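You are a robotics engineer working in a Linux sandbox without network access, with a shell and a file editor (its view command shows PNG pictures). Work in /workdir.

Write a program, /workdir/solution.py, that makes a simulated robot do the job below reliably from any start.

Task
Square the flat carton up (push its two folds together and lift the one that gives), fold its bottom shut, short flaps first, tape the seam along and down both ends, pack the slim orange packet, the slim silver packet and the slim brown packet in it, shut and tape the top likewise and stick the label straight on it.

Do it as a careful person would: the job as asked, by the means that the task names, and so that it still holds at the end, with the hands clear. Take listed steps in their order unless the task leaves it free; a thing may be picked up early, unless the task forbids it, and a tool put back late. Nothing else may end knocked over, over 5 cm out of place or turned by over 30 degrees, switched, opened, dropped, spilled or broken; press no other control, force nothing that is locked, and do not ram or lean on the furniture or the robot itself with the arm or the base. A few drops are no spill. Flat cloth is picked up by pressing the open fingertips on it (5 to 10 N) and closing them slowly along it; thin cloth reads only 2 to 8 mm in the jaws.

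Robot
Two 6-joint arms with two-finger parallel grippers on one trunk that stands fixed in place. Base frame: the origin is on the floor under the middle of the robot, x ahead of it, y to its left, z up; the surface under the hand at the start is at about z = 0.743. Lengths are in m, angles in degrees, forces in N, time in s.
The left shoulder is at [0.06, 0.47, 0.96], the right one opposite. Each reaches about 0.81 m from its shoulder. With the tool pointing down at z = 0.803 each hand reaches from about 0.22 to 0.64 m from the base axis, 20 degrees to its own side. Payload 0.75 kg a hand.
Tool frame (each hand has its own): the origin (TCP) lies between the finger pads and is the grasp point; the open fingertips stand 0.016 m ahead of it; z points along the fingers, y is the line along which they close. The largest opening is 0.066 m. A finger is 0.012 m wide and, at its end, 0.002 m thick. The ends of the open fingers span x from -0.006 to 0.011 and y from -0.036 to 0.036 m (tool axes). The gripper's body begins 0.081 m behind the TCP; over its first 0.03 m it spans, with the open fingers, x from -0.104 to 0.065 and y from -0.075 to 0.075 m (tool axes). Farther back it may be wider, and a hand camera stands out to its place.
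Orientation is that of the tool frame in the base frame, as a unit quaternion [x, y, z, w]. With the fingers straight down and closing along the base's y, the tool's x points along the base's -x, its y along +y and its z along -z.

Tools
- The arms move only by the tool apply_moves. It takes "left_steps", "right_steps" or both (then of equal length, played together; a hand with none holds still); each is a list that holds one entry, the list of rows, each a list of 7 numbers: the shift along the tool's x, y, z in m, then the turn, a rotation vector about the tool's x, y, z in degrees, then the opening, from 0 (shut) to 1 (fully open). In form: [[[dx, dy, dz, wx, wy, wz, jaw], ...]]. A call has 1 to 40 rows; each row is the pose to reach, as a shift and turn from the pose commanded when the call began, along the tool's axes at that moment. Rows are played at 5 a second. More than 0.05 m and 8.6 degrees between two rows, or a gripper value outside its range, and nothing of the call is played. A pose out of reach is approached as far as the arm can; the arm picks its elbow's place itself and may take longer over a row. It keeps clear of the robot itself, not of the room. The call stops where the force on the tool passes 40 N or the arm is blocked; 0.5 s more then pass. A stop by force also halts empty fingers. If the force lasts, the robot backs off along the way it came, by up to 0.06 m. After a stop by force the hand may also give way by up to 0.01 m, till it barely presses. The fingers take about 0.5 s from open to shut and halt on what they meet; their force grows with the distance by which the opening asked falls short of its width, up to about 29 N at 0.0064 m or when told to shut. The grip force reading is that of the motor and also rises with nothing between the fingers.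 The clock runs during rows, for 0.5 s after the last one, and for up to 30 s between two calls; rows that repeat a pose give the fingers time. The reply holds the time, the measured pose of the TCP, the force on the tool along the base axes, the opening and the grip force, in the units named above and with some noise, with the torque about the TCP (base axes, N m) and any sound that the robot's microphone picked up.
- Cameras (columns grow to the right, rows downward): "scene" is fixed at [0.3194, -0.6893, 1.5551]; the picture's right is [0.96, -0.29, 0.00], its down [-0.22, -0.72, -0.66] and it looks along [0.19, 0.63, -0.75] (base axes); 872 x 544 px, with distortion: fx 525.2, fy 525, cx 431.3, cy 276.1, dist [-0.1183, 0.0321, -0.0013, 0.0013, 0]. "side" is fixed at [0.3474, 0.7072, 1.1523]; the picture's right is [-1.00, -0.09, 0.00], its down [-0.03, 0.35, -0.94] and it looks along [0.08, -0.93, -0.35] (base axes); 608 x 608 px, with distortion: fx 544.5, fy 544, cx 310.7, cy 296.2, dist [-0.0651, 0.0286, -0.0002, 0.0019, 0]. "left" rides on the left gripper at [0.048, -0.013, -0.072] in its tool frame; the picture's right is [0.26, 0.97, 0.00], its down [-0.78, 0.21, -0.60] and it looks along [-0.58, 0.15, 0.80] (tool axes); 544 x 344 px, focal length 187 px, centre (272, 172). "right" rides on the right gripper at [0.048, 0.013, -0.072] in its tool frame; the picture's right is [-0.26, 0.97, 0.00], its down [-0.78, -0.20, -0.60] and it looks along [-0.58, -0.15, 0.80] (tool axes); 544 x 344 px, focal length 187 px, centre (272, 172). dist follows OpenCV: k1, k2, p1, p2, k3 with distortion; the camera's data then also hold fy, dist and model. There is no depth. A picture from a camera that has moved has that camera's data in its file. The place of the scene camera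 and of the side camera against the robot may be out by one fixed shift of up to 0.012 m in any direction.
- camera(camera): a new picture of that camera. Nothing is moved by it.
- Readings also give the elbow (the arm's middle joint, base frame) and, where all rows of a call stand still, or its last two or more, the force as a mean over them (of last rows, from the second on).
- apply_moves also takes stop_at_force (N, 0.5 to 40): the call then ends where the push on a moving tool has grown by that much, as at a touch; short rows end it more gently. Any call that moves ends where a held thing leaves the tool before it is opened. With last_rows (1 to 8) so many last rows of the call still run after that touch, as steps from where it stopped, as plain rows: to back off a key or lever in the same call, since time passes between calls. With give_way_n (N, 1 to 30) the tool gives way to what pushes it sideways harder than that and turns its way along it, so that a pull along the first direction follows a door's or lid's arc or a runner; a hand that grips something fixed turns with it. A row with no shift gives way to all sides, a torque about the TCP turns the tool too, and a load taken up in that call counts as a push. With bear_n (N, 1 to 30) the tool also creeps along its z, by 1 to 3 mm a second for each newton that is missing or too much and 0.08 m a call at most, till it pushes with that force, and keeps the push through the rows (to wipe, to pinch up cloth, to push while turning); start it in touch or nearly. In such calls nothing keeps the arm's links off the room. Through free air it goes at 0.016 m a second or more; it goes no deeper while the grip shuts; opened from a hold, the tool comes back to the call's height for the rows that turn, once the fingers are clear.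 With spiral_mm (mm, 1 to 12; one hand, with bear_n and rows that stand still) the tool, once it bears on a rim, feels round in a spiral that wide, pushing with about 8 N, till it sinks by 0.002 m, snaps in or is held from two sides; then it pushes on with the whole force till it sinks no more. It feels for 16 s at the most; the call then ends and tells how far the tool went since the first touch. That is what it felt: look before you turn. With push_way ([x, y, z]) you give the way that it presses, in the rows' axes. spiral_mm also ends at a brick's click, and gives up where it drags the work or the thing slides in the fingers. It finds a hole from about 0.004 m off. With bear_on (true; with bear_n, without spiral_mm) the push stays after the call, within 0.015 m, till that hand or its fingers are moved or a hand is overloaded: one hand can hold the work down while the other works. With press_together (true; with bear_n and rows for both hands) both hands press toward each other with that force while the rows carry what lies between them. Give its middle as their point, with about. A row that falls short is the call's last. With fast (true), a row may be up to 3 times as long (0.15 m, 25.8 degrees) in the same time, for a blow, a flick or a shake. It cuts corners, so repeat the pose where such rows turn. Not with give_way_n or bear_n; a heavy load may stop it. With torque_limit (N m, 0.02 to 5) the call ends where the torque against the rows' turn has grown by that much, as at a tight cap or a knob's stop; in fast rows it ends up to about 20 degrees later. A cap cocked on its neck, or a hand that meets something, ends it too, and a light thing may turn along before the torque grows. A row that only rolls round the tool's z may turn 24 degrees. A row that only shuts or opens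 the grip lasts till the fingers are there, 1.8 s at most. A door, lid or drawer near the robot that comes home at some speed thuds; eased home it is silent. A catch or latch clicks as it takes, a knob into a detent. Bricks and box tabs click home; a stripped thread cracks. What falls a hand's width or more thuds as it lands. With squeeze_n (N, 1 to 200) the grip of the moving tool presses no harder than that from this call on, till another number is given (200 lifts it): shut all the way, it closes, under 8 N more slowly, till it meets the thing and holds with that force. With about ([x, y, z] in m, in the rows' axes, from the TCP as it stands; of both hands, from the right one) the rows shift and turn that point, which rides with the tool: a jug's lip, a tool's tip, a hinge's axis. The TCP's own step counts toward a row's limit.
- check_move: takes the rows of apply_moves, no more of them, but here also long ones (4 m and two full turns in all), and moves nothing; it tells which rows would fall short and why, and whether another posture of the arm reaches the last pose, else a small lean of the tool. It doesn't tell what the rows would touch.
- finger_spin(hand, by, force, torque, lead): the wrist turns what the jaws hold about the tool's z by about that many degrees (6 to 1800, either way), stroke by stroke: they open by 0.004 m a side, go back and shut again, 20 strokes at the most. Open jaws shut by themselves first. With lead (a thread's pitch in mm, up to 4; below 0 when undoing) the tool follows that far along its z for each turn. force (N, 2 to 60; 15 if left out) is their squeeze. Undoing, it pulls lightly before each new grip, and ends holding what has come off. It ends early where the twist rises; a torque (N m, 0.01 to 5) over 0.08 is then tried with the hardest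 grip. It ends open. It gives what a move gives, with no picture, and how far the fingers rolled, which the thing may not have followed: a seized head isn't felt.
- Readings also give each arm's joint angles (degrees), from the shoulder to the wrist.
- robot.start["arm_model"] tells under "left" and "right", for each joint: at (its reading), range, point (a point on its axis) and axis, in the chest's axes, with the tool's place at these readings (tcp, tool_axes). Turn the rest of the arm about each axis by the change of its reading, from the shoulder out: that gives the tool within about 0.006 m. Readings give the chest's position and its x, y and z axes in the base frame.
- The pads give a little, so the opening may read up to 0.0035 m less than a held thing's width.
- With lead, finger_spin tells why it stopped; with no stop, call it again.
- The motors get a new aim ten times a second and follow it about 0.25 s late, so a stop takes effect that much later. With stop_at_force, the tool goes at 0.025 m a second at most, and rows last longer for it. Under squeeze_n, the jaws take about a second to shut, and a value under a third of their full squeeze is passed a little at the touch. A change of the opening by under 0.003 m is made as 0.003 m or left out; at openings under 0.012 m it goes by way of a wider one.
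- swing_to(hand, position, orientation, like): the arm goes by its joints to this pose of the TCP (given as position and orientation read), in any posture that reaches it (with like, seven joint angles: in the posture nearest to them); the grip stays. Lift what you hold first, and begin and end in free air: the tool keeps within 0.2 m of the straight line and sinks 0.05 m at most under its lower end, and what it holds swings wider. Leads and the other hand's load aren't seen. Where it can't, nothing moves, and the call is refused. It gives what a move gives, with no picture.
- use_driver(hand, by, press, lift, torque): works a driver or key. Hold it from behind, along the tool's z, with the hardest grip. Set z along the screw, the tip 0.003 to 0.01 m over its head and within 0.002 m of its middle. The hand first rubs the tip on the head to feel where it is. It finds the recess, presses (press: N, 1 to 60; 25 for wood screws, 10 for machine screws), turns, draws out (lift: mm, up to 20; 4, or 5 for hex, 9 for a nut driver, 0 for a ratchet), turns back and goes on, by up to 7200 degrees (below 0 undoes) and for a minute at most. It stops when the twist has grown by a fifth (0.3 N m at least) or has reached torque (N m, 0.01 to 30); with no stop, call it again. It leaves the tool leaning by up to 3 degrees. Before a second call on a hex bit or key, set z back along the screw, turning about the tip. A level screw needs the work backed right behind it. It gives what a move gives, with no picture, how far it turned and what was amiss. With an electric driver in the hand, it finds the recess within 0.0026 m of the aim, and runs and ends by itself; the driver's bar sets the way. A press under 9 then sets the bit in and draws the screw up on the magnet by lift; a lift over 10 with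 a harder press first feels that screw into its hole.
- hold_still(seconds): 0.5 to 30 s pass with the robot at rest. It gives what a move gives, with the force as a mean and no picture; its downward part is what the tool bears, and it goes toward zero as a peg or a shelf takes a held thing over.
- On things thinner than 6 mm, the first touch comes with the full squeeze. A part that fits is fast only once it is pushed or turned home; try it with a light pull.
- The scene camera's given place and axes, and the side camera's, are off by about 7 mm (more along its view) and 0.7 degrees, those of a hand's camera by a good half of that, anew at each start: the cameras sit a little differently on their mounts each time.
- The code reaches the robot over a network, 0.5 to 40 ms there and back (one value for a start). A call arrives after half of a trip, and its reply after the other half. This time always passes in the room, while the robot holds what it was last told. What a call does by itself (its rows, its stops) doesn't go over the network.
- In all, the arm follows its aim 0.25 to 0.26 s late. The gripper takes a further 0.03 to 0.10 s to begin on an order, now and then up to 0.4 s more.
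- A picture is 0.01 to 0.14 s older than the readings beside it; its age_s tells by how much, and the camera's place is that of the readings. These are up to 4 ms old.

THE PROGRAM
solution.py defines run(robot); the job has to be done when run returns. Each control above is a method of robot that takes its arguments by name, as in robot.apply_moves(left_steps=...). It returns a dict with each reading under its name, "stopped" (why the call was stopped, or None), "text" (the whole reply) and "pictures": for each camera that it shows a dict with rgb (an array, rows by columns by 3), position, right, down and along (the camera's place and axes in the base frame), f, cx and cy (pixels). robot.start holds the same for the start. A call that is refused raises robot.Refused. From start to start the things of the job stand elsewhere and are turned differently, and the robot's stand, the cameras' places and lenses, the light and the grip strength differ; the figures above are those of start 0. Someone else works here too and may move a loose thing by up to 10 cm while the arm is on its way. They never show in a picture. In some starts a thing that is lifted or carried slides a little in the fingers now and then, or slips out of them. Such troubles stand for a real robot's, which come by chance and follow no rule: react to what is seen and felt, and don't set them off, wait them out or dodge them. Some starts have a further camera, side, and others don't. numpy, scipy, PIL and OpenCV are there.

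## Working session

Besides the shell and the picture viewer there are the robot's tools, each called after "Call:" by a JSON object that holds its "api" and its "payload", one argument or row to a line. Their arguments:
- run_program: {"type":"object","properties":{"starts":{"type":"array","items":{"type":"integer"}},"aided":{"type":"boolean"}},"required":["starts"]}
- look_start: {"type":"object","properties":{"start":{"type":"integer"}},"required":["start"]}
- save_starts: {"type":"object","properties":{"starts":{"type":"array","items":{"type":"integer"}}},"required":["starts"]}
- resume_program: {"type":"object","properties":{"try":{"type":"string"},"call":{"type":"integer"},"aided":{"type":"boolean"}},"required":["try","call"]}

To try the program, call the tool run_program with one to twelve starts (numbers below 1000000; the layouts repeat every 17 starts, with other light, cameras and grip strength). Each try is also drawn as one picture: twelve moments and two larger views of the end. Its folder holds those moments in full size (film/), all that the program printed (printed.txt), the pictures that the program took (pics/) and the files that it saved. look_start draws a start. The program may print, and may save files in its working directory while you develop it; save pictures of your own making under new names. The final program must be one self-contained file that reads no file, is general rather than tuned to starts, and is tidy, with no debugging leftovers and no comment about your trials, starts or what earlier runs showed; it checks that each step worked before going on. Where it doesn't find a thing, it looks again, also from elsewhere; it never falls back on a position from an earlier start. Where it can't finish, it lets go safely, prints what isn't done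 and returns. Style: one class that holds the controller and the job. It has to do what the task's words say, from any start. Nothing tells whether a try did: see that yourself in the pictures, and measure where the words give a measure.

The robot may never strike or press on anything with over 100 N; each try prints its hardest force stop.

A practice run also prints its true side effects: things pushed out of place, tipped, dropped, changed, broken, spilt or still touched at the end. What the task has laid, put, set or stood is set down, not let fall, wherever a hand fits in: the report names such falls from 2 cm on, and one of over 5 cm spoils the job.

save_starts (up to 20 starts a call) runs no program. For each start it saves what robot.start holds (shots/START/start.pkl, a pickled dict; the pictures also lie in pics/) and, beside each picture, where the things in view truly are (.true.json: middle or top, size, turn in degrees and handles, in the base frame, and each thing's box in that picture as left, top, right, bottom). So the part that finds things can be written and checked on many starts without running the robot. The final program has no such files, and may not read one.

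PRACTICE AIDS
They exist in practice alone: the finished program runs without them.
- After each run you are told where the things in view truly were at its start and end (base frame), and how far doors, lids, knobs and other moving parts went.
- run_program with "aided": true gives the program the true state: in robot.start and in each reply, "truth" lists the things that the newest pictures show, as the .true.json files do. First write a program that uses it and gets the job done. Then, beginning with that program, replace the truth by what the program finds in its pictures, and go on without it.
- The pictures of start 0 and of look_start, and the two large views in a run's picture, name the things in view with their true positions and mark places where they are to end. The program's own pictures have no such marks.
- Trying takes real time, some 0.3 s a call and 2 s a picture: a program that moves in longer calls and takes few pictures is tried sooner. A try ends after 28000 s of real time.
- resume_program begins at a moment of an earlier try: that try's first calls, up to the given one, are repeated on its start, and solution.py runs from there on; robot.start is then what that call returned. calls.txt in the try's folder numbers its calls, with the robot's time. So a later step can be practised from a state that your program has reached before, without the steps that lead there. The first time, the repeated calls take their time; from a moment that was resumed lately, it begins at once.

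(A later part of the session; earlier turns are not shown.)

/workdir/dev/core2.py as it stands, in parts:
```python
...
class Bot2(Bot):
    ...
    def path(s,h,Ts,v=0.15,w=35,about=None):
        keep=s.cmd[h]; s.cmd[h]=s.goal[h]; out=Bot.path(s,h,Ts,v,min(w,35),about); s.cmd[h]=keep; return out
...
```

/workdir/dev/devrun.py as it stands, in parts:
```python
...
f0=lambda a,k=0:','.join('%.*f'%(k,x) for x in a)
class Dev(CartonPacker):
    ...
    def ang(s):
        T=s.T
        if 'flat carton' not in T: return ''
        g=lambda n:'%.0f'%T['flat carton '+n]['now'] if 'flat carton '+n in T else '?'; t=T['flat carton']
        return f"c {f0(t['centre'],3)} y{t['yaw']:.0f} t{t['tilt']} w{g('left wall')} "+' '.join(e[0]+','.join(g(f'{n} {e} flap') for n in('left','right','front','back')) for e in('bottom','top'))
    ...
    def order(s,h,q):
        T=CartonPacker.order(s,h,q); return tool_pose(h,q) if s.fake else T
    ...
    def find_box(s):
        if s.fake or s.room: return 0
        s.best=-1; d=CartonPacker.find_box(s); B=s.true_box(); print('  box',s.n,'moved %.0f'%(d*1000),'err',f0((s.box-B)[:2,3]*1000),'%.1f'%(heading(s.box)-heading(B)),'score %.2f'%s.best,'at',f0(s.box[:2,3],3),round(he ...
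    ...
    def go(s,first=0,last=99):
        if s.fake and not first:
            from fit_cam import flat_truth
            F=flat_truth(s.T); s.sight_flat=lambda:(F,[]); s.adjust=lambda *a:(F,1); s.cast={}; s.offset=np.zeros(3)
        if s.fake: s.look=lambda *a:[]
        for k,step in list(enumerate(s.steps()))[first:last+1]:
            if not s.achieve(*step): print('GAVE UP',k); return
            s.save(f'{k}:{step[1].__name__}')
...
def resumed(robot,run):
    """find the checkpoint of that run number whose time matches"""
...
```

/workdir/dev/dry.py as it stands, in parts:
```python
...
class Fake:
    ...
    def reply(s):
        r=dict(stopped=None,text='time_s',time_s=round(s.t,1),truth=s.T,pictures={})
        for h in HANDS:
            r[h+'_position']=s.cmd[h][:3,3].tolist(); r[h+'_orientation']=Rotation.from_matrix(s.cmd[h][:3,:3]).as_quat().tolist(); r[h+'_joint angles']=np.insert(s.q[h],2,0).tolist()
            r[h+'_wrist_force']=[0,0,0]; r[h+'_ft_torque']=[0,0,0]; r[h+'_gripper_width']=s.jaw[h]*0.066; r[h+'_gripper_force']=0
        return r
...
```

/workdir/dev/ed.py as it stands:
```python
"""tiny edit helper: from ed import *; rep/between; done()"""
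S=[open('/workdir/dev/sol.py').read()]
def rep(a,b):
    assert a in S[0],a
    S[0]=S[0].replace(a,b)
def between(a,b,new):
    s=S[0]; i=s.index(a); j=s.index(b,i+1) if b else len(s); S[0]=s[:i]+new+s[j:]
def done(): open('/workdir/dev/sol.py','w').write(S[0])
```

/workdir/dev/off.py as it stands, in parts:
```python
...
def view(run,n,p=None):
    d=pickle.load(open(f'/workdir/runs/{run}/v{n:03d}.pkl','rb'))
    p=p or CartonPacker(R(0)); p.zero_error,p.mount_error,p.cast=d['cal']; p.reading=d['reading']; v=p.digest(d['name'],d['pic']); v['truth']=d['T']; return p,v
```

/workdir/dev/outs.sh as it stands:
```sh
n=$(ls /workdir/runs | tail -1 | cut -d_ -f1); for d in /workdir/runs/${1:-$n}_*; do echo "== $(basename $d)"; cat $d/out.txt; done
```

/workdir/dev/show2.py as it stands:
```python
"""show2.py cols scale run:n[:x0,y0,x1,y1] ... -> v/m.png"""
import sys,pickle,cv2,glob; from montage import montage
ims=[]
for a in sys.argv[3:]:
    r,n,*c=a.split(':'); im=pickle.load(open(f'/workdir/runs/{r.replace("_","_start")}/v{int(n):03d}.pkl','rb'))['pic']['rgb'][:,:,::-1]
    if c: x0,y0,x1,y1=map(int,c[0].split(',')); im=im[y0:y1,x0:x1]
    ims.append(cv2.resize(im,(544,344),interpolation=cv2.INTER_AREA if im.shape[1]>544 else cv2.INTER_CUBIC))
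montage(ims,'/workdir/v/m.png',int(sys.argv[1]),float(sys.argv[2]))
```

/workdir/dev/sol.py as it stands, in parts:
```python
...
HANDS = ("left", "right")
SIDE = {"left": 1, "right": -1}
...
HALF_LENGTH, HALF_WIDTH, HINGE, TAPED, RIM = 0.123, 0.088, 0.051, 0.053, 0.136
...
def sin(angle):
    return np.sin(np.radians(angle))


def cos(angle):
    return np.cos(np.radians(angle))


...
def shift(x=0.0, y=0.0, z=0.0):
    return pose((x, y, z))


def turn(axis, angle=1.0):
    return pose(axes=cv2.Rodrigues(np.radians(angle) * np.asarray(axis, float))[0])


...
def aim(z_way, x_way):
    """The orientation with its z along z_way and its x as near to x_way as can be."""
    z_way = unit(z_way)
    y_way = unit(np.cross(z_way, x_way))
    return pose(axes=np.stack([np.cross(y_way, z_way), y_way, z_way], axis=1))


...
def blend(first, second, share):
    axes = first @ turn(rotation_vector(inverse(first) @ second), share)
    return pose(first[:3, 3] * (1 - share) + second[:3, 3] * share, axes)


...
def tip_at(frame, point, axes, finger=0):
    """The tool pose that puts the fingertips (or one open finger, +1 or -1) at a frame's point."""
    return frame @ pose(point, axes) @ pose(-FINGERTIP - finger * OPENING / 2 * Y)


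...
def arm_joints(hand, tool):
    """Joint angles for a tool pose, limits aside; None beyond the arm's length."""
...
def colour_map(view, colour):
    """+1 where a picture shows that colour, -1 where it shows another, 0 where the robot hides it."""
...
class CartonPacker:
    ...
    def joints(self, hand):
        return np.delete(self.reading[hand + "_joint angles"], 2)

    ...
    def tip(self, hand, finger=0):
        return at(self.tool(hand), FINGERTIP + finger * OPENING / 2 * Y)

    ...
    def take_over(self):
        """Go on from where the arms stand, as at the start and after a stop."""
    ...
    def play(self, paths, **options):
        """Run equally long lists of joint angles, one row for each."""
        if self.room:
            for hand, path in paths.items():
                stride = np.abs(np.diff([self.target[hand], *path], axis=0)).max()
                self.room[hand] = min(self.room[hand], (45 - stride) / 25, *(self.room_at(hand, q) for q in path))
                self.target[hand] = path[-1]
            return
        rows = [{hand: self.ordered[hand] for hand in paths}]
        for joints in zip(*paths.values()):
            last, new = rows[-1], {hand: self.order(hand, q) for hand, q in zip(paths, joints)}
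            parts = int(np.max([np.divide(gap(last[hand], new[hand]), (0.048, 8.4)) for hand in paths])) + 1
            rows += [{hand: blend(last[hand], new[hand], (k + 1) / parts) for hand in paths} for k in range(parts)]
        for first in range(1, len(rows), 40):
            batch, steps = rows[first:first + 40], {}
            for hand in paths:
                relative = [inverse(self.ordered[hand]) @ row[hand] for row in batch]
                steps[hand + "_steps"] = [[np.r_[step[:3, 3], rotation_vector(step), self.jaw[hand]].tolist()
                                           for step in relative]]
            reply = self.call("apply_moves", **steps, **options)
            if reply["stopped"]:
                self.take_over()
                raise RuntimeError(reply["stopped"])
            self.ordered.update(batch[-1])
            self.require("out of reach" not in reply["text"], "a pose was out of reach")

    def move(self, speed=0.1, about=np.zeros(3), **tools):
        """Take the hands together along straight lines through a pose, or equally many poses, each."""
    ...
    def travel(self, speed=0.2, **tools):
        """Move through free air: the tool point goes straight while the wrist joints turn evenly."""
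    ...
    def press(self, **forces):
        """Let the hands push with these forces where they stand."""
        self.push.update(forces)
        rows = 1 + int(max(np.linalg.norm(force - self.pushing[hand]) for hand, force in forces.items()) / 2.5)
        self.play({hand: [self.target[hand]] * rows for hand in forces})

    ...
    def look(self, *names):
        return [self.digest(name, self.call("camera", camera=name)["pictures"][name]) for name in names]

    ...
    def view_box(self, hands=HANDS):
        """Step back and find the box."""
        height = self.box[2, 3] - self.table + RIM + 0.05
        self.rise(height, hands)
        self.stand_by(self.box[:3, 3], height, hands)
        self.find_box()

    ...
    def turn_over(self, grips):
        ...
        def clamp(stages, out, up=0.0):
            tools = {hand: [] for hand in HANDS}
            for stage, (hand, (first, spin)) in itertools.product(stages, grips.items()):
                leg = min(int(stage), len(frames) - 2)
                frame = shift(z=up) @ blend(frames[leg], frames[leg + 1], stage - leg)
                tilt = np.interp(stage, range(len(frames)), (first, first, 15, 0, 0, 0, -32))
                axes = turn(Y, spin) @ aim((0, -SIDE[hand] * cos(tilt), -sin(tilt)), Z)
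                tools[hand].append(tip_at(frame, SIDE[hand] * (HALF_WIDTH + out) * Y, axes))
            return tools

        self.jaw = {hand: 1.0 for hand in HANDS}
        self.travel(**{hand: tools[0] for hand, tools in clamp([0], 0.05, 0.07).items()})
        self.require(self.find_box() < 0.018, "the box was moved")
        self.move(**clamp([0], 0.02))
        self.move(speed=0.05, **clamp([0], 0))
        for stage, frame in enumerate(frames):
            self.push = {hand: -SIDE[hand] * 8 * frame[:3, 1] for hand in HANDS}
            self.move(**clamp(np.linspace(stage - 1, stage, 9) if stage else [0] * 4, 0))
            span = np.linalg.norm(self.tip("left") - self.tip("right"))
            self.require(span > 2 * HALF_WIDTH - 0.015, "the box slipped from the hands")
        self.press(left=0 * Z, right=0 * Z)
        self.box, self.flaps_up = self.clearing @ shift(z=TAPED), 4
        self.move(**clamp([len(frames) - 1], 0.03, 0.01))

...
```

```bash
cd /workdir/dev; ./L 059_15 384 398 170; grep "> pack" ../runs/059_start15/out.txt; ./L 059_15 270 275 150;  grep "> turn_over" ../runs/059_start{15,6}/out.txt -h; grep -h adjust ../runs/059_start{15,6}/out.txt ../runs/056_start11/out.txt; grep -E "^(30[0-9]|31[0-2]) " ../runs/059_start12/log.txt | cut -c1-40 | tail -9
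```

```text
385 pack:1174 travel | l e 0,-1,1 F 2,-2,-0 w66 | c 0.462,-0.005,0.783 y-25 t90 w89 b90,90,90,90 t-0,0,1,0
386 pack:1175 move | l e -1,1,-3 F 2,1,1 w66 | c 0.462,-0.005,0.783 y-25 t90 w89 b90,90,90,90 t-0,0,1,0
388 pack:1179 move | l e -1,-0,-1 F 1,-1,2 w66 | c 0.462,-0.005,0.783 y-25 t90 w89 b90,90,90,90 t-0,0,1,0
389 pack:1180 settle | l e 0,-1,1 F -0,-0,-2 w66 | c 0.462,-0.005,0.783 y-25 t90 w89 b90,90,90,90 t-0,0,1,0
390 pack:1180 settle | l e -1,0,-2 F 1,-0,1 w66 | c 0.462,-0.005,0.783 y-25 t90 w89 b90,90,90,90 t-0,0,1,0
391 pack:1180 settle | l e 2,1,2 F -0,1,-1 w66 | c 0.462,-0.005,0.783 y-25 t90 w89 b90,90,90,90 t-0,0,1,0
392 pack:1181 move | l e 2,1,1 F -2,0,2 w66 | c 0.462,-0.005,0.783 y-25 t90 w89 b90,90,90,90 t-0,0,1,0
393 pack:1182 grip | l e 2,-0,-0 F -2,0,-0 w51 | c 0.462,-0.005,0.783 y-25 t90 w89 b90,90,90,90 t-0,0,1,0
394 pack:1185 move | l e 1,3,1 F 0,0,-2 w51 | c 0.462,-0.005,0.783 y-25 t90 w89 b90,90,90,90 t-0,0,1,0
395 pack:1187 travel | l e -1,1,-1 F -3,5,-2 w51 | c 0.450,-0.028,0.783 y-16 t90 w89 b90,90,90,90 t-0,0,1,0
  > pack orange 1 [(0, 0, 24), (0, 0, 20)] room 1.0 1.0
  > pack orange 1 [(0, 0, 24), (0, 0, 20)] room 1.0 1.0
  > pack orange 1 [(0, 0, 24), (0, 0, 20)] room 1.0 1.0
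  > pack orange 1 [(0, 0, 28), (0, 0, 20)] room 1.0 1.0
270 turn_over:922 move | l e 7,8,-5 F 6,11,-1 w66 | r e 3,-1,1 F -4,-10,-3 w66 | c 0.466,-0.005,0.867 y153 t90 w89 b93,92,90,90 t0,-0,0,1
271 turn_over:922 move | l e 8,7,-4 F 7,6,-3 w66 | r e -0,-0,-1 F -5,-9,1 w66 | c 0.427,-0.027,0.867 y170 t89 w89 b93,92,90,90 t0,-0,0,1
272 turn_over:922 move | l e 6,5,1 F 2,8,0 w66 | r e -2,-1,-3 F -2,-7,2 w66 | c 0.425,-0.028,0.917 y170 t91 w89 b93,92,90,90 t0,-0,0,1
273 turn_over:922 move | l e 10,5,7 F 2,6,3 w65 | r e 2,0,6 F -1,-8,2 w65 | c 0.469,-0.035,0.901 y170 t90 w89 b93,92,90,90 t0,-0,1,0
274 turn_over:922 move | l e 8,5,0 F -0,0,-1 w66 | r e 13,-1,42 F 0,-1,0 w66 | c 0.503,-0.040,0.867 y171 t90 w89 b93,92,90,90 t0,-0,1,0 stopped in row
275 recover:560 grip | r e 1,-0,2 F 1,0,-2 w66 | c 0.503,-0.040,0.867 y171 t90 w89 b93,92,90,90 t0,-0,1,0
  > turn_over [(30, 0), (20, 0)] room 1.0 1.0
  > turn_over [(20, 0), (30, 0)] room 1.0 1.0
  > turn_over [(40, -25), (20, 0)] room 1.0 1.0
  > turn_over [(40, -25), (20, 0)] room 1.0 1.0
  adjust 0.9 err -1,4,0 0.3 1.1,0.3,-0.0,-4.8,0.8,0.4 1.0,-0.2,0.2,-1.5,-1.3,-3.3
  adjust 0.95 err 4,8,1 0.8 0.1,0.2,0.0,-3.5,1.6,-4.4 2.8,0.4,-0.7,-4.0,-2.4,-2.9
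  adjust 0.94 err 6,2,2 0.8 -1.3,-0.3,0.3,2.0,0.3,2.3 1.1,0.1,-0.4,-2.1,-1.6,0.7
304 look_from:582 wait | c 0.440,-0.001,
305 look_from:583 look left
306 look_from:580 travel | l e -3,4,-0 F
307 look_from:582 wait | c 0.440,-0.001,
308 look_from:583 look left
309 look_from:580 travel | l e 1,2,-3 F 
310 look_from:582 wait | c 0.440,-0.001,
311 look_from:583 look left
312 view_goods:1150 look scene
```

```bash
cd /workdir/dev; grep CK ../runs/059_start15/out.txt | cut -c1-30 | tail -2; ls ../runs/059_start15/pics | head -5; cat > exp.py <<'E'
from devrun import *
import glob
def run(robot):
    n=[int(l.split()[1]) for l in open('/workdir/runs/059_start15/out.txt') if ' 5:seal' in l][0]
    s=Dev(robot,('059_start15',n)); s.n=273
    A=s.clearing@shift(z=RIM+.065)@turn(Y,-90); B=s.clearing@shift(z=.15)@turn(Y,-180)
    tool=lambda h,u:tip_at(blend(A,B,u),SIDE[h]*HALF_WIDTH*Y,aim((0,-SIDE[h],0),Z))
    for h in HANDS:
        s.jaw[h]=1.; s.trim[h]=np.zeros(6); s.push[h]=s.pushing[h]=-SIDE[h]*8*A[:3,1]; s.target[h]=arm_joints(h,tool(h,-.02)); s.ordered[h]=s.order(h,arm_joints(h,tool(h,0)))
    for u in (0,.3,.6,.8,.9,1):
        try: s.move(**{h:tool(h,u) for h in HANDS})
        finally: s.look('scene'); print(s.n,u,s.joints('right'),s.reading['right_wrist_force'],s.T['flat carton inside'].get('top',s.T['flat carton inside'].get('centre')),s.ang())
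E
```

```text
CK 254 5:seal t 409.5 c 0.464,
CK 310 6:right_box t 487.1 c 0
000_left.json
000_left.png
000_right.json
000_right.png
000_scene.json
```

Call:
{"api": "resume_program", "payload": {
  "try": "059_start15",
  "call": 273,
  "aided": true
}}

```text
start 15: the program ran to its end; ended at 445 s after 12 calls; force stops 0; side effects: parcel is still touched; parcel back is still touched; parcel back bottom is still touched; picture: runs/060_start15/film.png
truly, at the start (base frame, m): flat carton middle [0.436, -0.034, 0.733], turned -89.0 degrees; slim orange packet middle [0.339, 0.336, 0.742], turned 85.0 degrees; flat carton inside top [0.392, -0.034, 0.819], turned -89.0 degrees; slim silver packet middle [0.407, 0.246, 0.742], turned -99.0 degrees; slim brown packet middle [0.504, 0.266, 0.742], turned -106.0 degrees; label middle [0.631, 0.202, 0.806], turned -108.0 degrees; flat carton left bottom flap middle [0.346, 0.0, 0.74], turned to 0.0 degrees (shut 90.0, open 0.0); flat carton front bottom flap middle [0.343, -0.035, 0.733], turned to 0.0 degrees (shut 90.0, open 0.0); flat carton left wall middle [0.436, 0.001, 0.74], turned to 2.0 degrees (shut 90.0, open 0.0); flat carton back bottom flap middle [0.345, -0.205, 0.743], turned to 0.0 degrees (shut 90.0, open 0.0); flat carton right bottom flap middle [0.349, -0.24, 0.736], turned to -0.0 degrees (shut 90.0, open 0.0); flat carton left top flap middle [0.526, 0.002, 0.74], turned to 0.0 degrees (shut 90.0, open 0.0); flat carton back wall middle [0.438, -0.204, 0.743], turned to 178.0 degrees (shut 90.0, open 0.0); flat carton front top flap middle [0.53, -0.033, 0.733], turned to 0.0 degrees (shut 90.0, open 0.0); flat carton right wall middle [0.439, -0.239, 0.736],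 turned to 2.0 degrees (shut 90.0, open 0.0); flat carton back top flap middle [0.532, -0.203, 0.743], turned to 0.0 degrees (shut 90.0, open 0.0)
truly, at the end (base frame, m): flat carton middle [0.508, -0.04, 0.884], turned 171.0 degrees; slim orange packet middle [0.339, 0.336, 0.742], turned 85.0 degrees; flat carton inside top [0.489, -0.126, 0.927], turned 171.0 degrees; slim silver packet middle [0.407, 0.246, 0.742], turned -99.0 degrees; slim brown packet middle [0.504, 0.266, 0.742], turned -106.0 degrees; label middle [0.631, 0.202, 0.806], turned -108.0 degrees; flat carton back wall middle [0.479, -0.211, 0.881], turned to 90.6 degrees (shut 90.0, open 0.0); flat carton back bottom flap middle [0.48, -0.169, 0.932], turned to 90.3 degrees (shut 90.0, open 0.0); flat carton front bottom flap middle [0.495, -0.083, 0.933], turned to 90.4 degrees (shut 90.0, open 0.0); flat carton right bottom flap middle [0.411, -0.114, 0.918], turned to 91.7 degrees (shut 90.0, open 0.0); flat carton front top flap middle [0.52, -0.041, 0.791], turned to 0.6 degrees (shut 90.0, open 0.0); flat carton right wall middle [0.374, -0.106, 0.867], turned to 89.4 degrees (shut 90.0, open 0.0); flat carton back top flap middle [0.49, -0.213, 0.788], turned to -2.4 degrees (shut 90.0, open 0.0); flat carton left bottom flap middle [0.565, -0.138, 0.936], turned to 93.1 degrees (shut 90.0, open 0.0); flat carton left wall middle [0.613, -0.146, 0.897], turned to 89.4 degrees (shut 90.0, open 0.0); flat carton left top flap middle [0.624, -0.146, 0.808], turned to 0.0 degrees (shut 90.0, open 0.0)
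truly, parts that move: flat carton left bottom flap turns from 90 (shut) to 0 (open) degrees: 0 at the start, 0 to 153.7 on the way, 93.1 at the end; flat carton front bottom flap turns from 90 (shut) to 0 (open) degrees: 0 at the start, 0 to 90.5 on the way, 90.4 at the end; flat carton left wall turns from 90 (shut) to 0 (open) degrees: 2 at the start, 2 to 135 on the way, 89.4 at the end; flat carton back bottom flap turns from 90 (shut) to 0 (open) degrees: 0 at the start, -0.2 to 90.5 on the way, 90.3 at the end; flat carton right bottom flap turns from 90 (shut) to 0 (open) degrees: -0 at the start, -0 to 149.1 on the way, 91.7 at the end; flat carton left top flap turns from 90 (shut) to 0 (open) degrees: 0 at the start, 0 to 0 on the way, 0 at the end; flat carton back wall turns from 90 (shut) to 0 (open) degrees: 178 at the start, 45 to 178 on the way, 90.6 at the end; flat carton front top flap turns from 90 (shut) to 0 (open) degrees: 0 at the start, -0.9 to 3.5 on the way, 0.6 at the end
```

```bash
cd /workdir/dev; sh outs.sh | cut -c1-200; python show2.py 3 1.5 $(for n in 275 277 279 281 283 285; do [ -f ../runs/060_start15/v$n.pkl ] && echo 060_15:$n:220,100,640,480; done)
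```

```text
== 060_start15
275 0 [  8.9  26.3 126.5 109.3  83.  -61.5] [-0.5, -7.5, 1.2] [0.438, -0.118, 0.943] c 0.470,-0.035,0.901 y170 t90 w89 b93,92,90,90 t0,0,1,0
277 0.3 [  8.7  27.7 126.2 109.9  83.5 -90.4] [-4.0, -7.9, 5.5] [0.461, -0.122, 0.937] c 0.486,-0.038,0.894 y171 t90 w89 b93,92,90,90 t0,0,1,1
279 0.6 [   8.7   30.3  125.8  110.1   84.  -120.1] [-2.7, -6.9, 4.8] [0.477, -0.125, 0.93] c 0.497,-0.040,0.887 y172 t90 w89 b93,92,90,90 t0,0,1,1
281 0.8 [   8.7   31.4  125.6  111.4   86.1 -137.7] [-4.7, -7.9, 18.8] [0.482, -0.126, 0.929] c 0.502,-0.041,0.886 y171 t91 w89 b93,92,90,90 t0,0,1,0
283 0.9 [   8.7   31.5  125.1  111.9   87.4 -147.1] [-4.9, -8.8, 25.0] [0.485, -0.126, 0.927] c 0.504,-0.041,0.883 y171 t90 w89 b93,92,90,90 t0,0,1,1
285 1 [   8.8   31.5  124.6  112.3   88.4 -157.2] [-4.7, -9.7, 32.1] [0.489, -0.126, 0.927] c 0.508,-0.040,0.884 y171 t91 w89 b93,92,90,90 t0,0,1,-2
```

View /workdir/v/m.png

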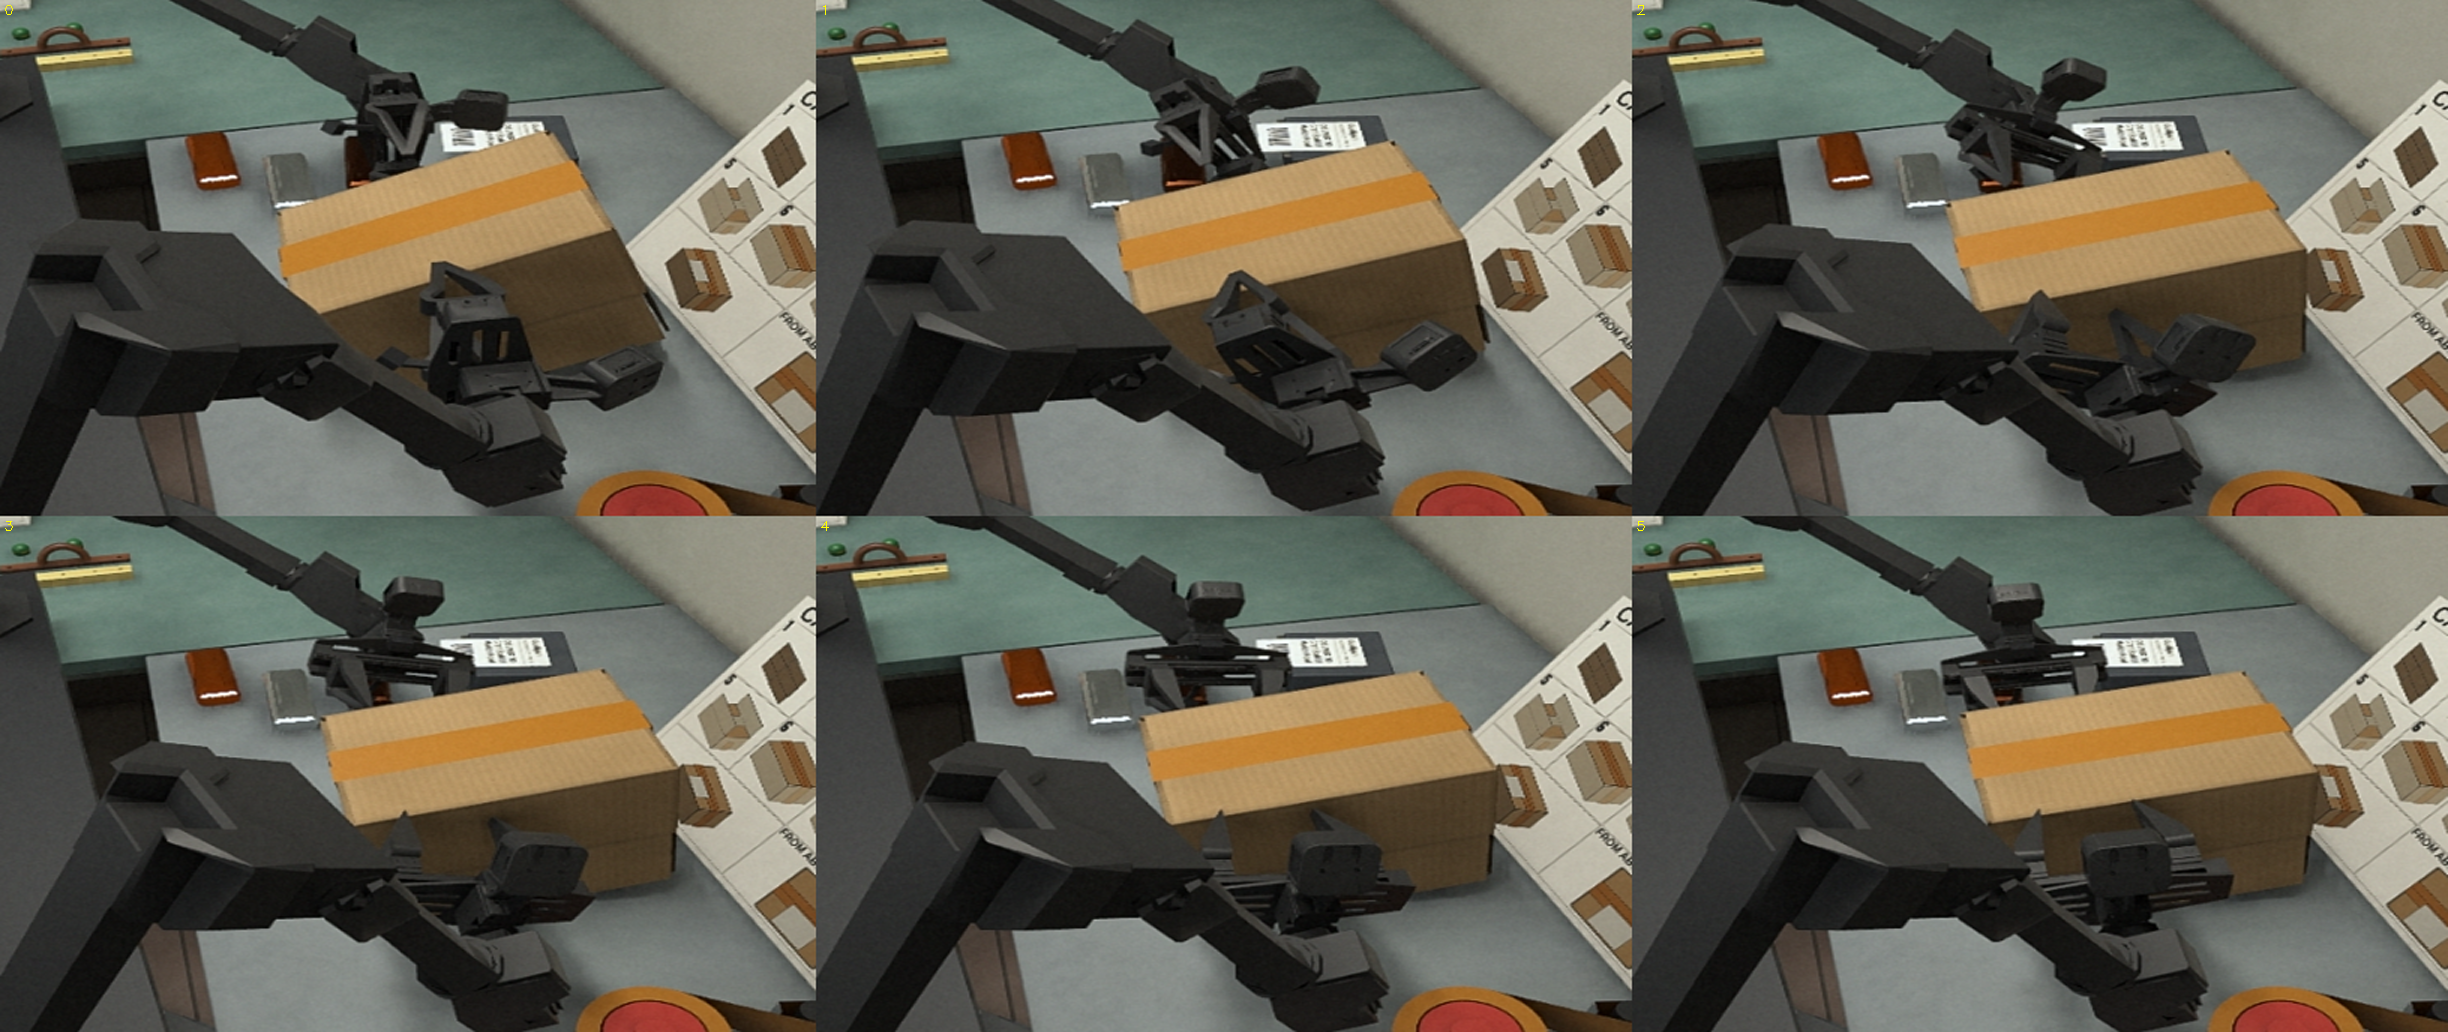

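```bash
cd /workdir/dev; python - <<'E'
from ed import *
rep('tip_at(frame, SIDE[hand] * (HALF_WIDTH + out) * Y, axes)','tip_at(frame, (0, SIDE[hand] * (HALF_WIDTH + out), -0.013), axes)')
rep('-SIDE[hand] * 8 * frame[:3, 1] for hand in HANDS}','-SIDE[hand] * 15 * frame[:3, 1] + Z for hand in HANDS}')
rep('else [0] * 4, 0))','else [0] * 7, 0))')
rep('''            if reply["stopped"]:
                self.take_over()
''','''            if reply["stopped"]:
                self.take_over()
                if "left the tool" in reply["stopped"]:
                    self.jaw["right" if "right hand" in reply["stopped"] else "left"] = 1.0
''')
done()
E
cat > exp.py <<'E'
from devrun import *
def run(robot):
    s,k=resumed(robot,'059'); old=s.ang
    def ang():
        T=s.T; a,b=[np.array(T['flat carton %s wall'%w]['centre']) for w in('left','right')]; m=(s.tip('left')+s.tip('right'))/2-s.offset
        return 'off '+f0(((a+b)/2-m)*1000)+' pitch %.0f'%np.degrees(np.arctan2((a-b)[2],(a-b)[0]))+' span %.0f'%(1000*np.linalg.norm(s.tip('left')-s.tip('right')))
    s.ang=ang; s.go(6,6)
E
python - <<'E'
import sys; sys.path.insert(0,'/workdir/dev')
from off import *
ims=[]
for run,ns,c in(('059_start12',(305,308,311,312),'orange'),('059_start0',(335,),'orange'),('059_start12',(456,516),'pale'),('059_start12',(397,),'orange')):
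    for n in ns:
        p,v=view(run,n); im=v['rgb'][:,:,::-1].astype(np.uint8).copy(); m=colour_map(v,c); im[cv2.Canny((m>.9).astype(np.uint8)*255,50,100)>0]=(0,255,0); ims.append(im[:344,:544])
cv2.imwrite('/workdir/v/m.png',cv2.resize(np.vstack([np.hstack(ims[k:k+4]) for k in range(0,len(ims),4)]),None,fx=.85,fy=.85))
E
```

```text
(no output)
```

Call:
{"api": "resume_program", "payload": {
  "try": "059_start15",
  "call": 254,
  "aided": true
}}

```text
start 15: the program ran to its end; ended at 493 s after 57 calls; force stops 1, the hardest at 49 N; side effects: none; picture: runs/061_start15/film.png
truly, at the start (base frame, m): flat carton middle [0.436, -0.034, 0.733], turned -89.0 degrees; slim orange packet middle [0.339, 0.336, 0.742], turned 85.0 degrees; flat carton inside top [0.392, -0.034, 0.819], turned -89.0 degrees; slim silver packet middle [0.407, 0.246, 0.742], turned -99.0 degrees; slim brown packet middle [0.504, 0.266, 0.742], turned -106.0 degrees; label middle [0.631, 0.202, 0.806], turned -108.0 degrees; flat carton left bottom flap middle [0.346, 0.0, 0.74], turned to 0.0 degrees (shut 90.0, open 0.0); flat carton front bottom flap middle [0.343, -0.035, 0.733], turned to 0.0 degrees (shut 90.0, open 0.0); flat carton left wall middle [0.436, 0.001, 0.74], turned to 2.0 degrees (shut 90.0, open 0.0); flat carton back bottom flap middle [0.345, -0.205, 0.743], turned to 0.0 degrees (shut 90.0, open 0.0); flat carton right bottom flap middle [0.349, -0.24, 0.736], turned to -0.0 degrees (shut 90.0, open 0.0); flat carton left top flap middle [0.526, 0.002, 0.74], turned to 0.0 degrees (shut 90.0, open 0.0); flat carton back wall middle [0.438, -0.204, 0.743], turned to 178.0 degrees (shut 90.0, open 0.0); flat carton front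 top flap middle [0.53, -0.033, 0.733], turned to 0.0 degrees (shut 90.0, open 0.0); flat carton right wall middle [0.439, -0.239, 0.736], turned to 2.0 degrees (shut 90.0, open 0.0); flat carton back top flap middle [0.532, -0.203, 0.743], turned to 0.0 degrees (shut 90.0, open 0.0)
truly, at the end (base frame, m): flat carton middle [0.438, -0.03, 0.783], turned -11.0 degrees; slim orange packet middle [0.339, 0.336, 0.742], turned 85.0 degrees; flat carton inside top [0.422, -0.115, 0.739], turned -11.0 degrees; slim silver packet middle [0.407, 0.246, 0.742], turned -99.0 degrees; slim brown packet middle [0.504, 0.266, 0.742], turned -106.0 degrees; label middle [0.631, 0.202, 0.806], turned -108.0 degrees; flat carton back top flap middle [0.408, -0.201, 0.877], turned to 0.0 degrees (shut 90.0, open 0.0); flat carton front top flap middle [0.438, -0.031, 0.877], turned to 1.4 degrees (shut 90.0, open 0.0); red tape gun middle [0.461, -0.437, 0.76], turned 20.0 degrees; flat carton left top flap middle [0.303, -0.093, 0.873], turned to 0.1 degrees (shut 90.0, open 0.0); flat carton back wall middle [0.408, -0.201, 0.783], turned to 90.6 degrees (shut 90.0, open 0.0); flat carton left wall middle [0.303, -0.093, 0.783], turned to 89.4 degrees (shut 90.0, open 0.0); flat carton right top flap middle [0.542, -0.138, 0.873], turned to 0.8 degrees (shut 90.0, open 0.0); flat carton front bottom flap middle [0.43, -0.073, 0.733], turned to 90.3 degrees (shut 90.0, open 0.0); flat carton back bottom flap middle [0.416, -0.159, 0.733], turned to 90.3 degrees (shut 90.0, open 0.0); flat carton left bottom flap middle [0.346, -0.101, 0.737], turned to 90.7 degrees (shut 90.0, open 0.0)
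truly, parts that move: flat carton left bottom flap turns from 90 (shut) to 0 (open) degrees: 0 at the start, 0 to 153.7 on the way, 90.7 at the end; flat carton front bottom flap turns from 90 (shut) to 0 (open) degrees: 0 at the start, 0 to 90.5 on the way, 90.3 at the end; flat carton left wall turns from 90 (shut) to 0 (open) degrees: 2 at the start, 2 to 135 on the way, 89.4 at the end; flat carton back bottom flap turns from 90 (shut) to 0 (open) degrees: 0 at the start, -0.2 to 90.5 on the way, 90.3 at the end; flat carton right bottom flap turns from 90 (shut) to 0 (open) degrees: -0 at the start, -0 to 149.1 on the way, 90.4 at the end; flat carton left top flap turns from 90 (shut) to 0 (open) degrees: 0 at the start, 0 to 0.1 on the way, 0.1 at the end; flat carton back wall turns from 90 (shut) to 0 (open) degrees: 178 at the start, 45 to 178 on the way, 90.6 at the end; flat carton front top flap turns from 90 (shut) to 0 (open) degrees: 0 at the start, -0.9 to 3.5 on the way, 1.4 at the end
```

```bash
cd /workdir/dev; ./L 061_15 264 280 150
```

```text
267 turn_over:920 move | l e -1,1,-0 F -4,2,1 w66 | r e 1,0,1 F -1,-1,2 w66 | off -2,-0,12 pitch 0 span 216
268 turn_over:921 move | l e 7,6,2 F -4,7,1 w66 | r e 1,-3,-2 F -3,-5,2 w66 | off -5,1,13 pitch 0 span 187
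269 turn_over:924 move | l e 9,7,2 F 8,17,2 w66 | r e 4,-2,-2 F -11,-19,1 w66 | off -7,2,13 pitch 0 span 186
270 turn_over:924 move | l e 9,8,-3 F 8,16,-2 w66 | r e 4,-0,2 F -5,-14,-3 w66 | off -5,2,0 pitch 0 span 186
271 turn_over:924 move | l e 11,8,-0 F 7,14,-2 w66 | r e -1,1,-1 F -6,-16,1 w66 | off -19,3,-5 pitch 0 span 185
272 turn_over:924 move | l e 8,6,2 F 3,16,1 w66 | r e -3,1,-1 F -4,-15,1 w66 | off -19,3,-5 pitch -0 span 182
273 turn_over:924 move | l e 11,4,10 F 5,12,0 w66 | r e 1,0,3 F -3,-12,0 w66 | off 14,-3,-33 pitch 29 span 182
274 turn_over:924 move | l e 10,3,16 F 2,14,6 w66 | r e 4,-1,7 F -4,-14,7 w66 | off 51,-9,4 pitch 44 span 181
275 turn_over:924 move | l e 22,6,94 F 5,-3,-2 w66 | r e 16,-5,90 F 2,-0,-2 w66 | off 52,-10,8 pitch 61 span 181 stopped in row 6 (right hand): the fo
276 recover:562 grip | r e 0,-0,9 F 0,0,-3 w66 | off 49,-10,3 pitch 62 span 181
277 rise:536 travel | l e -2,3,26 F -0,0,-3 w66 | r e -3,-1,15 F 0,0,-2 w66 | off 35,-8,-150 pitch 0 span 185
278 stand_by:545 travel | l e -4,4,14 F 2,-1,0 w66 | r e -4,-3,14 F -0,-1,-2 w66 | off 120,-122,-193 pitch 0 span 516
279 recover:565 anchor | off 119,-122,-186 pitch 0 span 519
280 recover:565 anchor | off 118,-123,-183 pitch 0 span 517
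```

View /workdir/v/m.png

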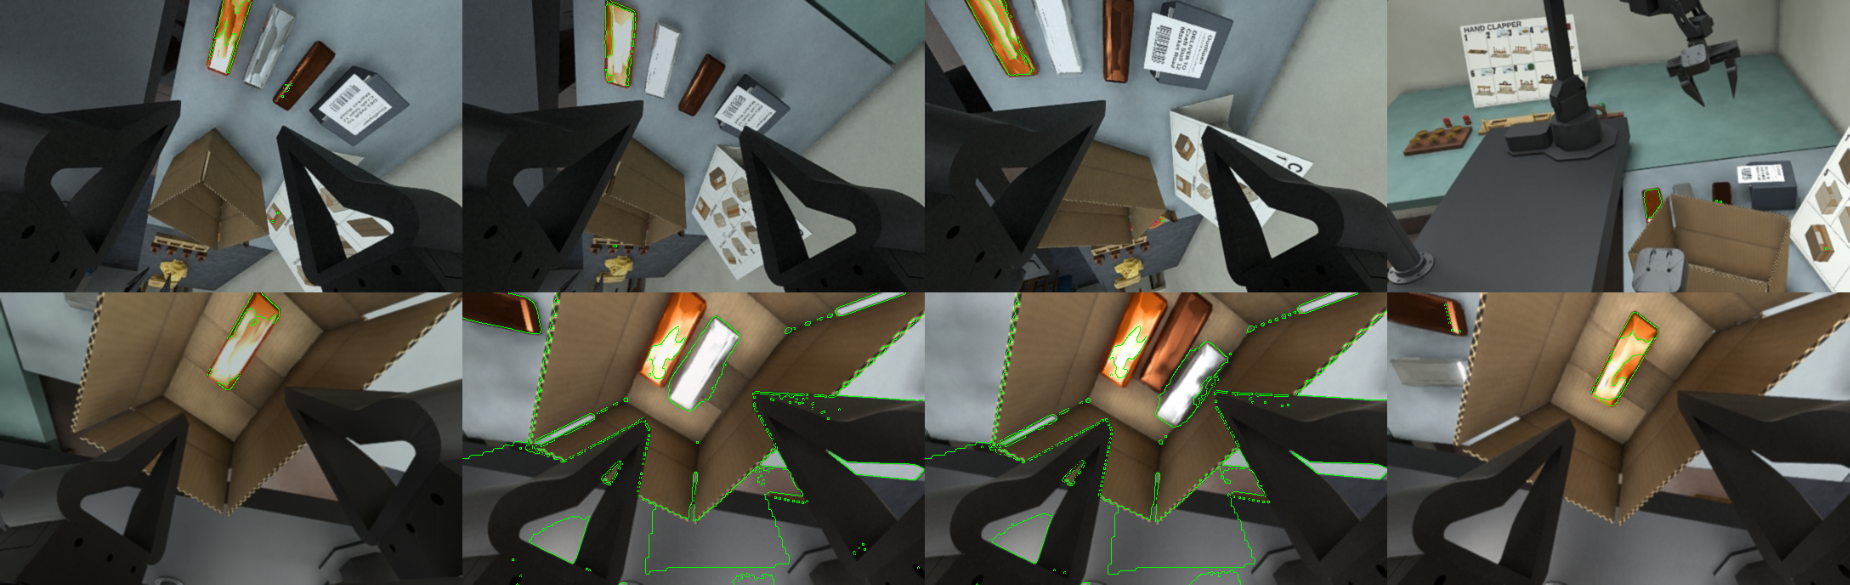

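```bash
cd /workdir/dev; ./L 061_15 290 305 150 | grep turn_over; grep "> turn" ../runs/061_start15/out.txt;  for r in 059_start0 059_start12 059_start6; do grep -m1 "> turn" ../runs/$r/out.txt; grep -m6 "turn_over:922" ../runs/$r/log.txt | cut -c24-125; done
```

```text
293 turn_over:920 move | l e -0,-0,2 F -4,3,1 w66 | r e -0,-1,0 F -2,-1,0 w66 | off -0,1,12 pitch 0 span 217
294 turn_over:921 move | l e 5,5,1 F -5,6,1 w66 | r e 3,-6,-1 F -2,-4,2 w66 | off -5,0,13 pitch 0 span 187
295 turn_over:924 move | l e 6,4,3 F -0,18,1 w66 | r e 5,-6,-2 F -6,-18,-0 w66 | off -5,0,17 pitch 0 span 186
296 turn_over:924 move | l e 3,5,-2 F 3,16,-1 w66 | r e 6,-5,1 F -3,-16,-2 w66 | off -4,1,2 pitch 0 span 186
297 turn_over:924 move | l e 7,4,3 F 8,12,-2 w66 | r e 4,-4,-0 F -1,-14,1 w66 | off 4,-1,-3 pitch -0 span 184
298 turn_over:924 move | l e 4,4,1 F 7,13,-3 w66 | r e 1,-1,1 F -1,-16,1 w66 | off 4,-1,-3 pitch -0 span 181
299 turn_over:924 move | l e 7,4,2 F 3,17,-1 w66 | r e 1,-1,1 F -4,-16,-2 w66 | off 1,-1,4 pitch 89 span 182
300 turn_over:924 move | l e 3,2,6 F 4,15,1 w66 | r e 3,-3,-0 F -1,-16,-1 w66 | off -7,1,1 pitch 179 span 181
301 turn_over:924 move | l e 14,5,22 F -0,18,9 w66 | r e 4,-4,1 F -5,-15,1 w66 | off -12,2,-23 pitch 180 span 187
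302 turn_over:927 press | l e 10,7,3 F -2,3,1 w66 | r e 4,-3,1 F -3,-3,1 w66 | off -10,1,-13 pitch 180 span 187
303 turn_over:929 move | l e -0,1,-3 F 5,-4,-2 w66 | r e -1,0,0 F 2,1,-2 w66 | off -2,3,-20 pitch 180 span 237
  > turn_over [(30, 0), (20, 0)] room 1.0 1.0
  > turn_over [(20, 25), (30, 0)] room 1.0 1.0
  > turn_over [(20, -25), (20, 0)] room 1.0 1.0
| l e 4,1,1 F 1,12,1 w66 | r e 1,-0,-3 F -6,-10,0 w66 | c 0.457,-0.018,0.879 y151 t90 w90 b91,91,90,90
| l e 4,3,-3 F 7,6,-3 w66 | r e 3,0,2 F -4,-8,-2 w66 | c 0.458,-0.017,0.879 y151 t90 w90 b91,90,90,90 
| l e 6,4,-2 F 6,4,-3 w66 | r e -0,3,-1 F -4,-6,-0 w66 | c 0.424,-0.081,0.882 y170 t91 w90 b91,90,90,9
| l e 2,1,1 F -1,9,1 w66 | r e -2,3,-1 F -2,-6,1 w66 | c 0.421,-0.082,0.930 y171 t91 w90 b91,90,90,90 
| l e 1,-0,4 F 6,2,-0 w66 | r e -0,1,-1 F -1,-6,-5 w66 | c 0.449,-0.089,0.937 y-41 t90 w90 b90,90,90,9
| l e -2,-0,2 F -3,10,2 w66 | r e 3,-1,1 F -2,-7,1 w66 | c 0.441,-0.088,0.912 y-10 t90 w90 b90,90,90,9
  > turn_over [(20, 0), (20, 25)] room 1.0 1.0
| l e 6,2,2 F 2,12,0 w66 | r e 2,-2,-2 F -7,-13,1 w66 | c 0.450,-0.005,0.881 y154 t90 w88 b94,91,90,90
| l e 5,4,-2 F 8,9,-2 w66 | r e 3,-1,1 F -5,-10,-2 w66 | c 0.451,-0.004,0.881 y155 t90 w88 b94,91,90,9
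| l e 6,4,-1 F 5,5,-2 w66 | r e -2,1,-1 F -4,-8,1 w66 | c 0.427,0.007,0.883 y171 t89 w88 b94,91,90,90 
| l e 4,2,-0 F 2,6,1 w66 | r e -1,1,0 F 1,-6,-3 w66 | c 0.426,0.006,0.930 y171 t89 w88 b94,91,90,90 t0
| l e 2,1,2 F -0,9,1 w66 | r e 1,-1,-2 F -1,-7,-4 w66 | c 0.442,0.001,0.948 y-105 t89 w88 b92,90,90,90
| l e -2,-0,1 F -2,10,0 w66 | r e 5,-3,3 F -1,-9,2 w66 | c 0.423,0.003,0.914 y-11 t91 w88 b92,90,90,90
  > turn_over [(40, -25), (20, 0)] room 1.0 1.0
| l e 7,5,0 F 2,12,1 w66 | r e 2,-2,-3 F -7,-12,2 w66 | c 0.457,-0.009,0.869 y154 t90 w89 b94,92,90,90
| l e 7,7,-4 F 4,10,-3 w66 | r e 2,-1,-0 F -4,-10,-2 w66 | c 0.458,-0.008,0.869 y154 t89 w89 b94,92,90
| l e 8,6,1 F -0,12,0 w66 | r e 0,1,-1 F -4,-8,1 w66 | c 0.422,-0.086,0.870 y169 t89 w89 b94,92,90,90 
| l e 6,5,0 F -2,11,2 w66 | r e -1,1,-2 F -3,-8,-0 w66 | c 0.420,-0.087,0.915 y169 t89 w89 b94,92,90,9
| l e 6,3,-0 F 6,3,-2 w66 | r e 1,-0,3 F -1,-6,-1 w66 | c 0.466,-0.097,0.900 y169 t90 w89 b94,92,90,90
| l e 8,4,3 F 2,-2,-2 w66 | r e 17,-5,41 F 1,-1,-1 w66 | c 0.503,-0.102,0.869 y171 t90 w89 b94,92,90,9
```

```bash
cd /workdir/dev; cat > exp.py <<'E'
from devrun import *
def run(robot):
    s,k=resumed(robot,'059')
    def ang():
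        T=s.T; a,b=[np.array(T['flat carton %s wall'%w]['centre']) for w in('left','right')]; m=(s.tip('left')+s.tip('right'))/2-s.offset
        return '%.0f/%.0f'%(((a+b)/2-m)[2]*1000,((a+b)[2]/2-.867)*1000)
    s.view_box()
    for tilt,F,z in((5,12,0),(12,12,0),(20,12,0),(30,12,0),(12,6,0),(12,20,0)):
        H=lambda out,up:{h:tip_at(s.box,(0,SIDE[h]*(HALF_WIDTH+out),up+z),aim((0,-SIDE[h]*cos(tilt),-sin(tilt)),Z)) for h in HANDS}
        s.travel(**H(.05,.07)); s.find_box(); s.move(**H(.02,0)); s.move(speed=.05,**H(0,0)); s.press(**{h:-SIDE[h]*F*s.box[:3,1] for h in HANDS}); o=[ang()]
        for up in(.005,.01,.02,.04,.02,.01,0): s.move(**H(0,up)); o.append(ang())
        s.press(left=0*Z,right=0*Z); s.move(**H(.02,0)); print('T',tilt,F,*o)
E
```

```text
(no output)
```

Call:
{"api": "resume_program", "payload": {
  "try": "059_start15",
  "call": 254,
  "aided": true
}}

```text
start 15: the program ran to its end; ended at 496 s after 92 calls; force stops 0; side effects: parcel is still touched; parcel back is still touched; picture: runs/062_start15/film.png
truly, at the start (base frame, m): flat carton middle [0.436, -0.034, 0.733], turned -89.0 degrees; slim orange packet middle [0.339, 0.336, 0.742], turned 85.0 degrees; flat carton inside top [0.392, -0.034, 0.819], turned -89.0 degrees; slim silver packet middle [0.407, 0.246, 0.742], turned -99.0 degrees; slim brown packet middle [0.504, 0.266, 0.742], turned -106.0 degrees; label middle [0.631, 0.202, 0.806], turned -108.0 degrees; flat carton left bottom flap middle [0.346, 0.0, 0.74], turned to 0.0 degrees (shut 90.0, open 0.0); flat carton front bottom flap middle [0.343, -0.035, 0.733], turned to 0.0 degrees (shut 90.0, open 0.0); flat carton left wall middle [0.436, 0.001, 0.74], turned to 2.0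 degrees (shut 90.0, open 0.0); flat carton back bottom flap middle [0.345, -0.205, 0.743], turned to 0.0 degrees (shut 90.0, open 0.0); flat carton right bottom flap middle [0.349, -0.24, 0.736], turned to -0.0 degrees (shut 90.0, open 0.0); flat carton left top flap middle [0.526, 0.002, 0.74], turned to 0.0 degrees (shut 90.0, open 0.0); flat carton back wall middle [0.438, -0.204, 0.743], turned to 178.0 degrees (shut 90.0, open 0.0); flat carton front top flap middle [0.53, -0.033, 0.733], turned to 0.0 degrees (shut 90.0, open 0.0); flat carton right wall middle [0.439, -0.239, 0.736], turned to 2.0 degrees (shut 90.0, open 0.0); flat carton back top flap middle [0.532, -0.203, 0.743], turned to 0.0 degrees (shut 90.0, open 0.0)
truly, at the end (base frame, m): flat carton middle [0.481, 0.005, 0.867], turned 152.0 degrees; slim orange packet middle [0.339, 0.336, 0.742], turned 85.0 degrees; flat carton inside top [0.44, -0.071, 0.912], turned 152.0 degrees; slim silver packet middle [0.407, 0.246, 0.742], turned -99.0 degrees; slim brown packet middle [0.504, 0.266, 0.742], turned -106.0 degrees; label middle [0.631, 0.202, 0.806], turned -108.0 degrees; flat carton back wall middle [0.398, -0.147, 0.868], turned to 90.7 degrees (shut 90.0, open 0.0); flat carton front bottom flap middle [0.461, -0.033, 0.918], turned to 90.3 degrees (shut 90.0, open 0.0); flat carton back bottom flap middle [0.418, -0.109, 0.918], turned to 90.3 degrees (shut 90.0, open 0.0); flat carton back top flap middle [0.397, -0.148, 0.774], turned to -1.4 degrees (shut 90.0, open 0.0); flat carton front top flap middle [0.481, 0.005, 0.774], turned to 0.9 degrees (shut 90.0, open 0.0); flat carton left bottom flap middle [0.509, -0.108, 0.912], turned to 93.2 degrees (shut 90.0, open 0.0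); flat carton right bottom flap middle [0.37, -0.034, 0.914], turned to 90.7 degrees (shut 90.0, open 0.0); flat carton left wall middle [0.547, -0.129, 0.867], turned to 89.3 degrees (shut 90.0, open 0.0); flat carton right wall middle [0.332, -0.013, 0.867], turned to 89.3 degrees (shut 90.0, open 0.0); flat carton left top flap middle [0.547, -0.129, 0.778], turned to 0.0 degrees (shut 90.0, open 0.0)
truly, parts that move: flat carton left bottom flap turns from 90 (shut) to 0 (open) degrees: 0 at the start, 0 to 93.4 on the way, 93.2 at the end; flat carton front bottom flap turns from 90 (shut) to 0 (open) degrees: 0 at the start, 0 to 90.4 on the way, 90.3 at the end; flat carton left wall turns from 90 (shut) to 0 (open) degrees: 2 at the start, 2 to 89.4 on the way, 89.3 at the end; flat carton back bottom flap turns from 90 (shut) to 0 (open) degrees: 0 at the start, 0 to 90.4 on the way, 90.3 at the end; flat carton right bottom flap turns from 90 (shut) to 0 (open) degrees: -0 at the start, -0 to 92.4 on the way, 90.7 at the end; flat carton left top flap turns from 90 (shut) to 0 (open) degrees: 0 at the start, 0 to 0 on the way, 0 at the end; flat carton back wall turns from 90 (shut) to 0 (open) degrees: 178 at the start, 90.6 to 178 on the way, 90.7 at the end; flat carton front top flap turns from 90 (shut) to 0 (open) degrees: 0 at the start, 0 to 1.6 on the way, 0.9 at the end
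blocked (hand on something outside); the commanded pose is now the measured one
```

```bash
cd /workdir/dev; sh outs.sh | grep -v box
```

```text
== 062_start15
T 5 12 -2/0 -1/3 -0/7 -1/17 -1/38 -1/20 -1/10 -2/1
T 12 12 -1/0 -1/3 -1/8 -1/18 -1/36 -1/18 -1/8 -2/0
T 20 12 0/0 -5/0 -8/1 -18/1 -39/1 -21/0 -9/0 -1/0
T 30 12 1/0 -3/0 -10/0 -18/0 -36/1 -20/0 -10/0 0/0
T 12 6 2/1 1/4 1/8 1/20 -8/29 -4/18 -2/10 1/2
   >> 346  press stopped in row 8 (left hand): the arm was blocked (hand on something outside); the commanded pose is now the measured one
EXC ['press:505', 'play:49', 'play:468'] RuntimeError: stopped in row 8 (left hand): the arm was blocked (hand on something outside); the commanded pose is now the measured one
```

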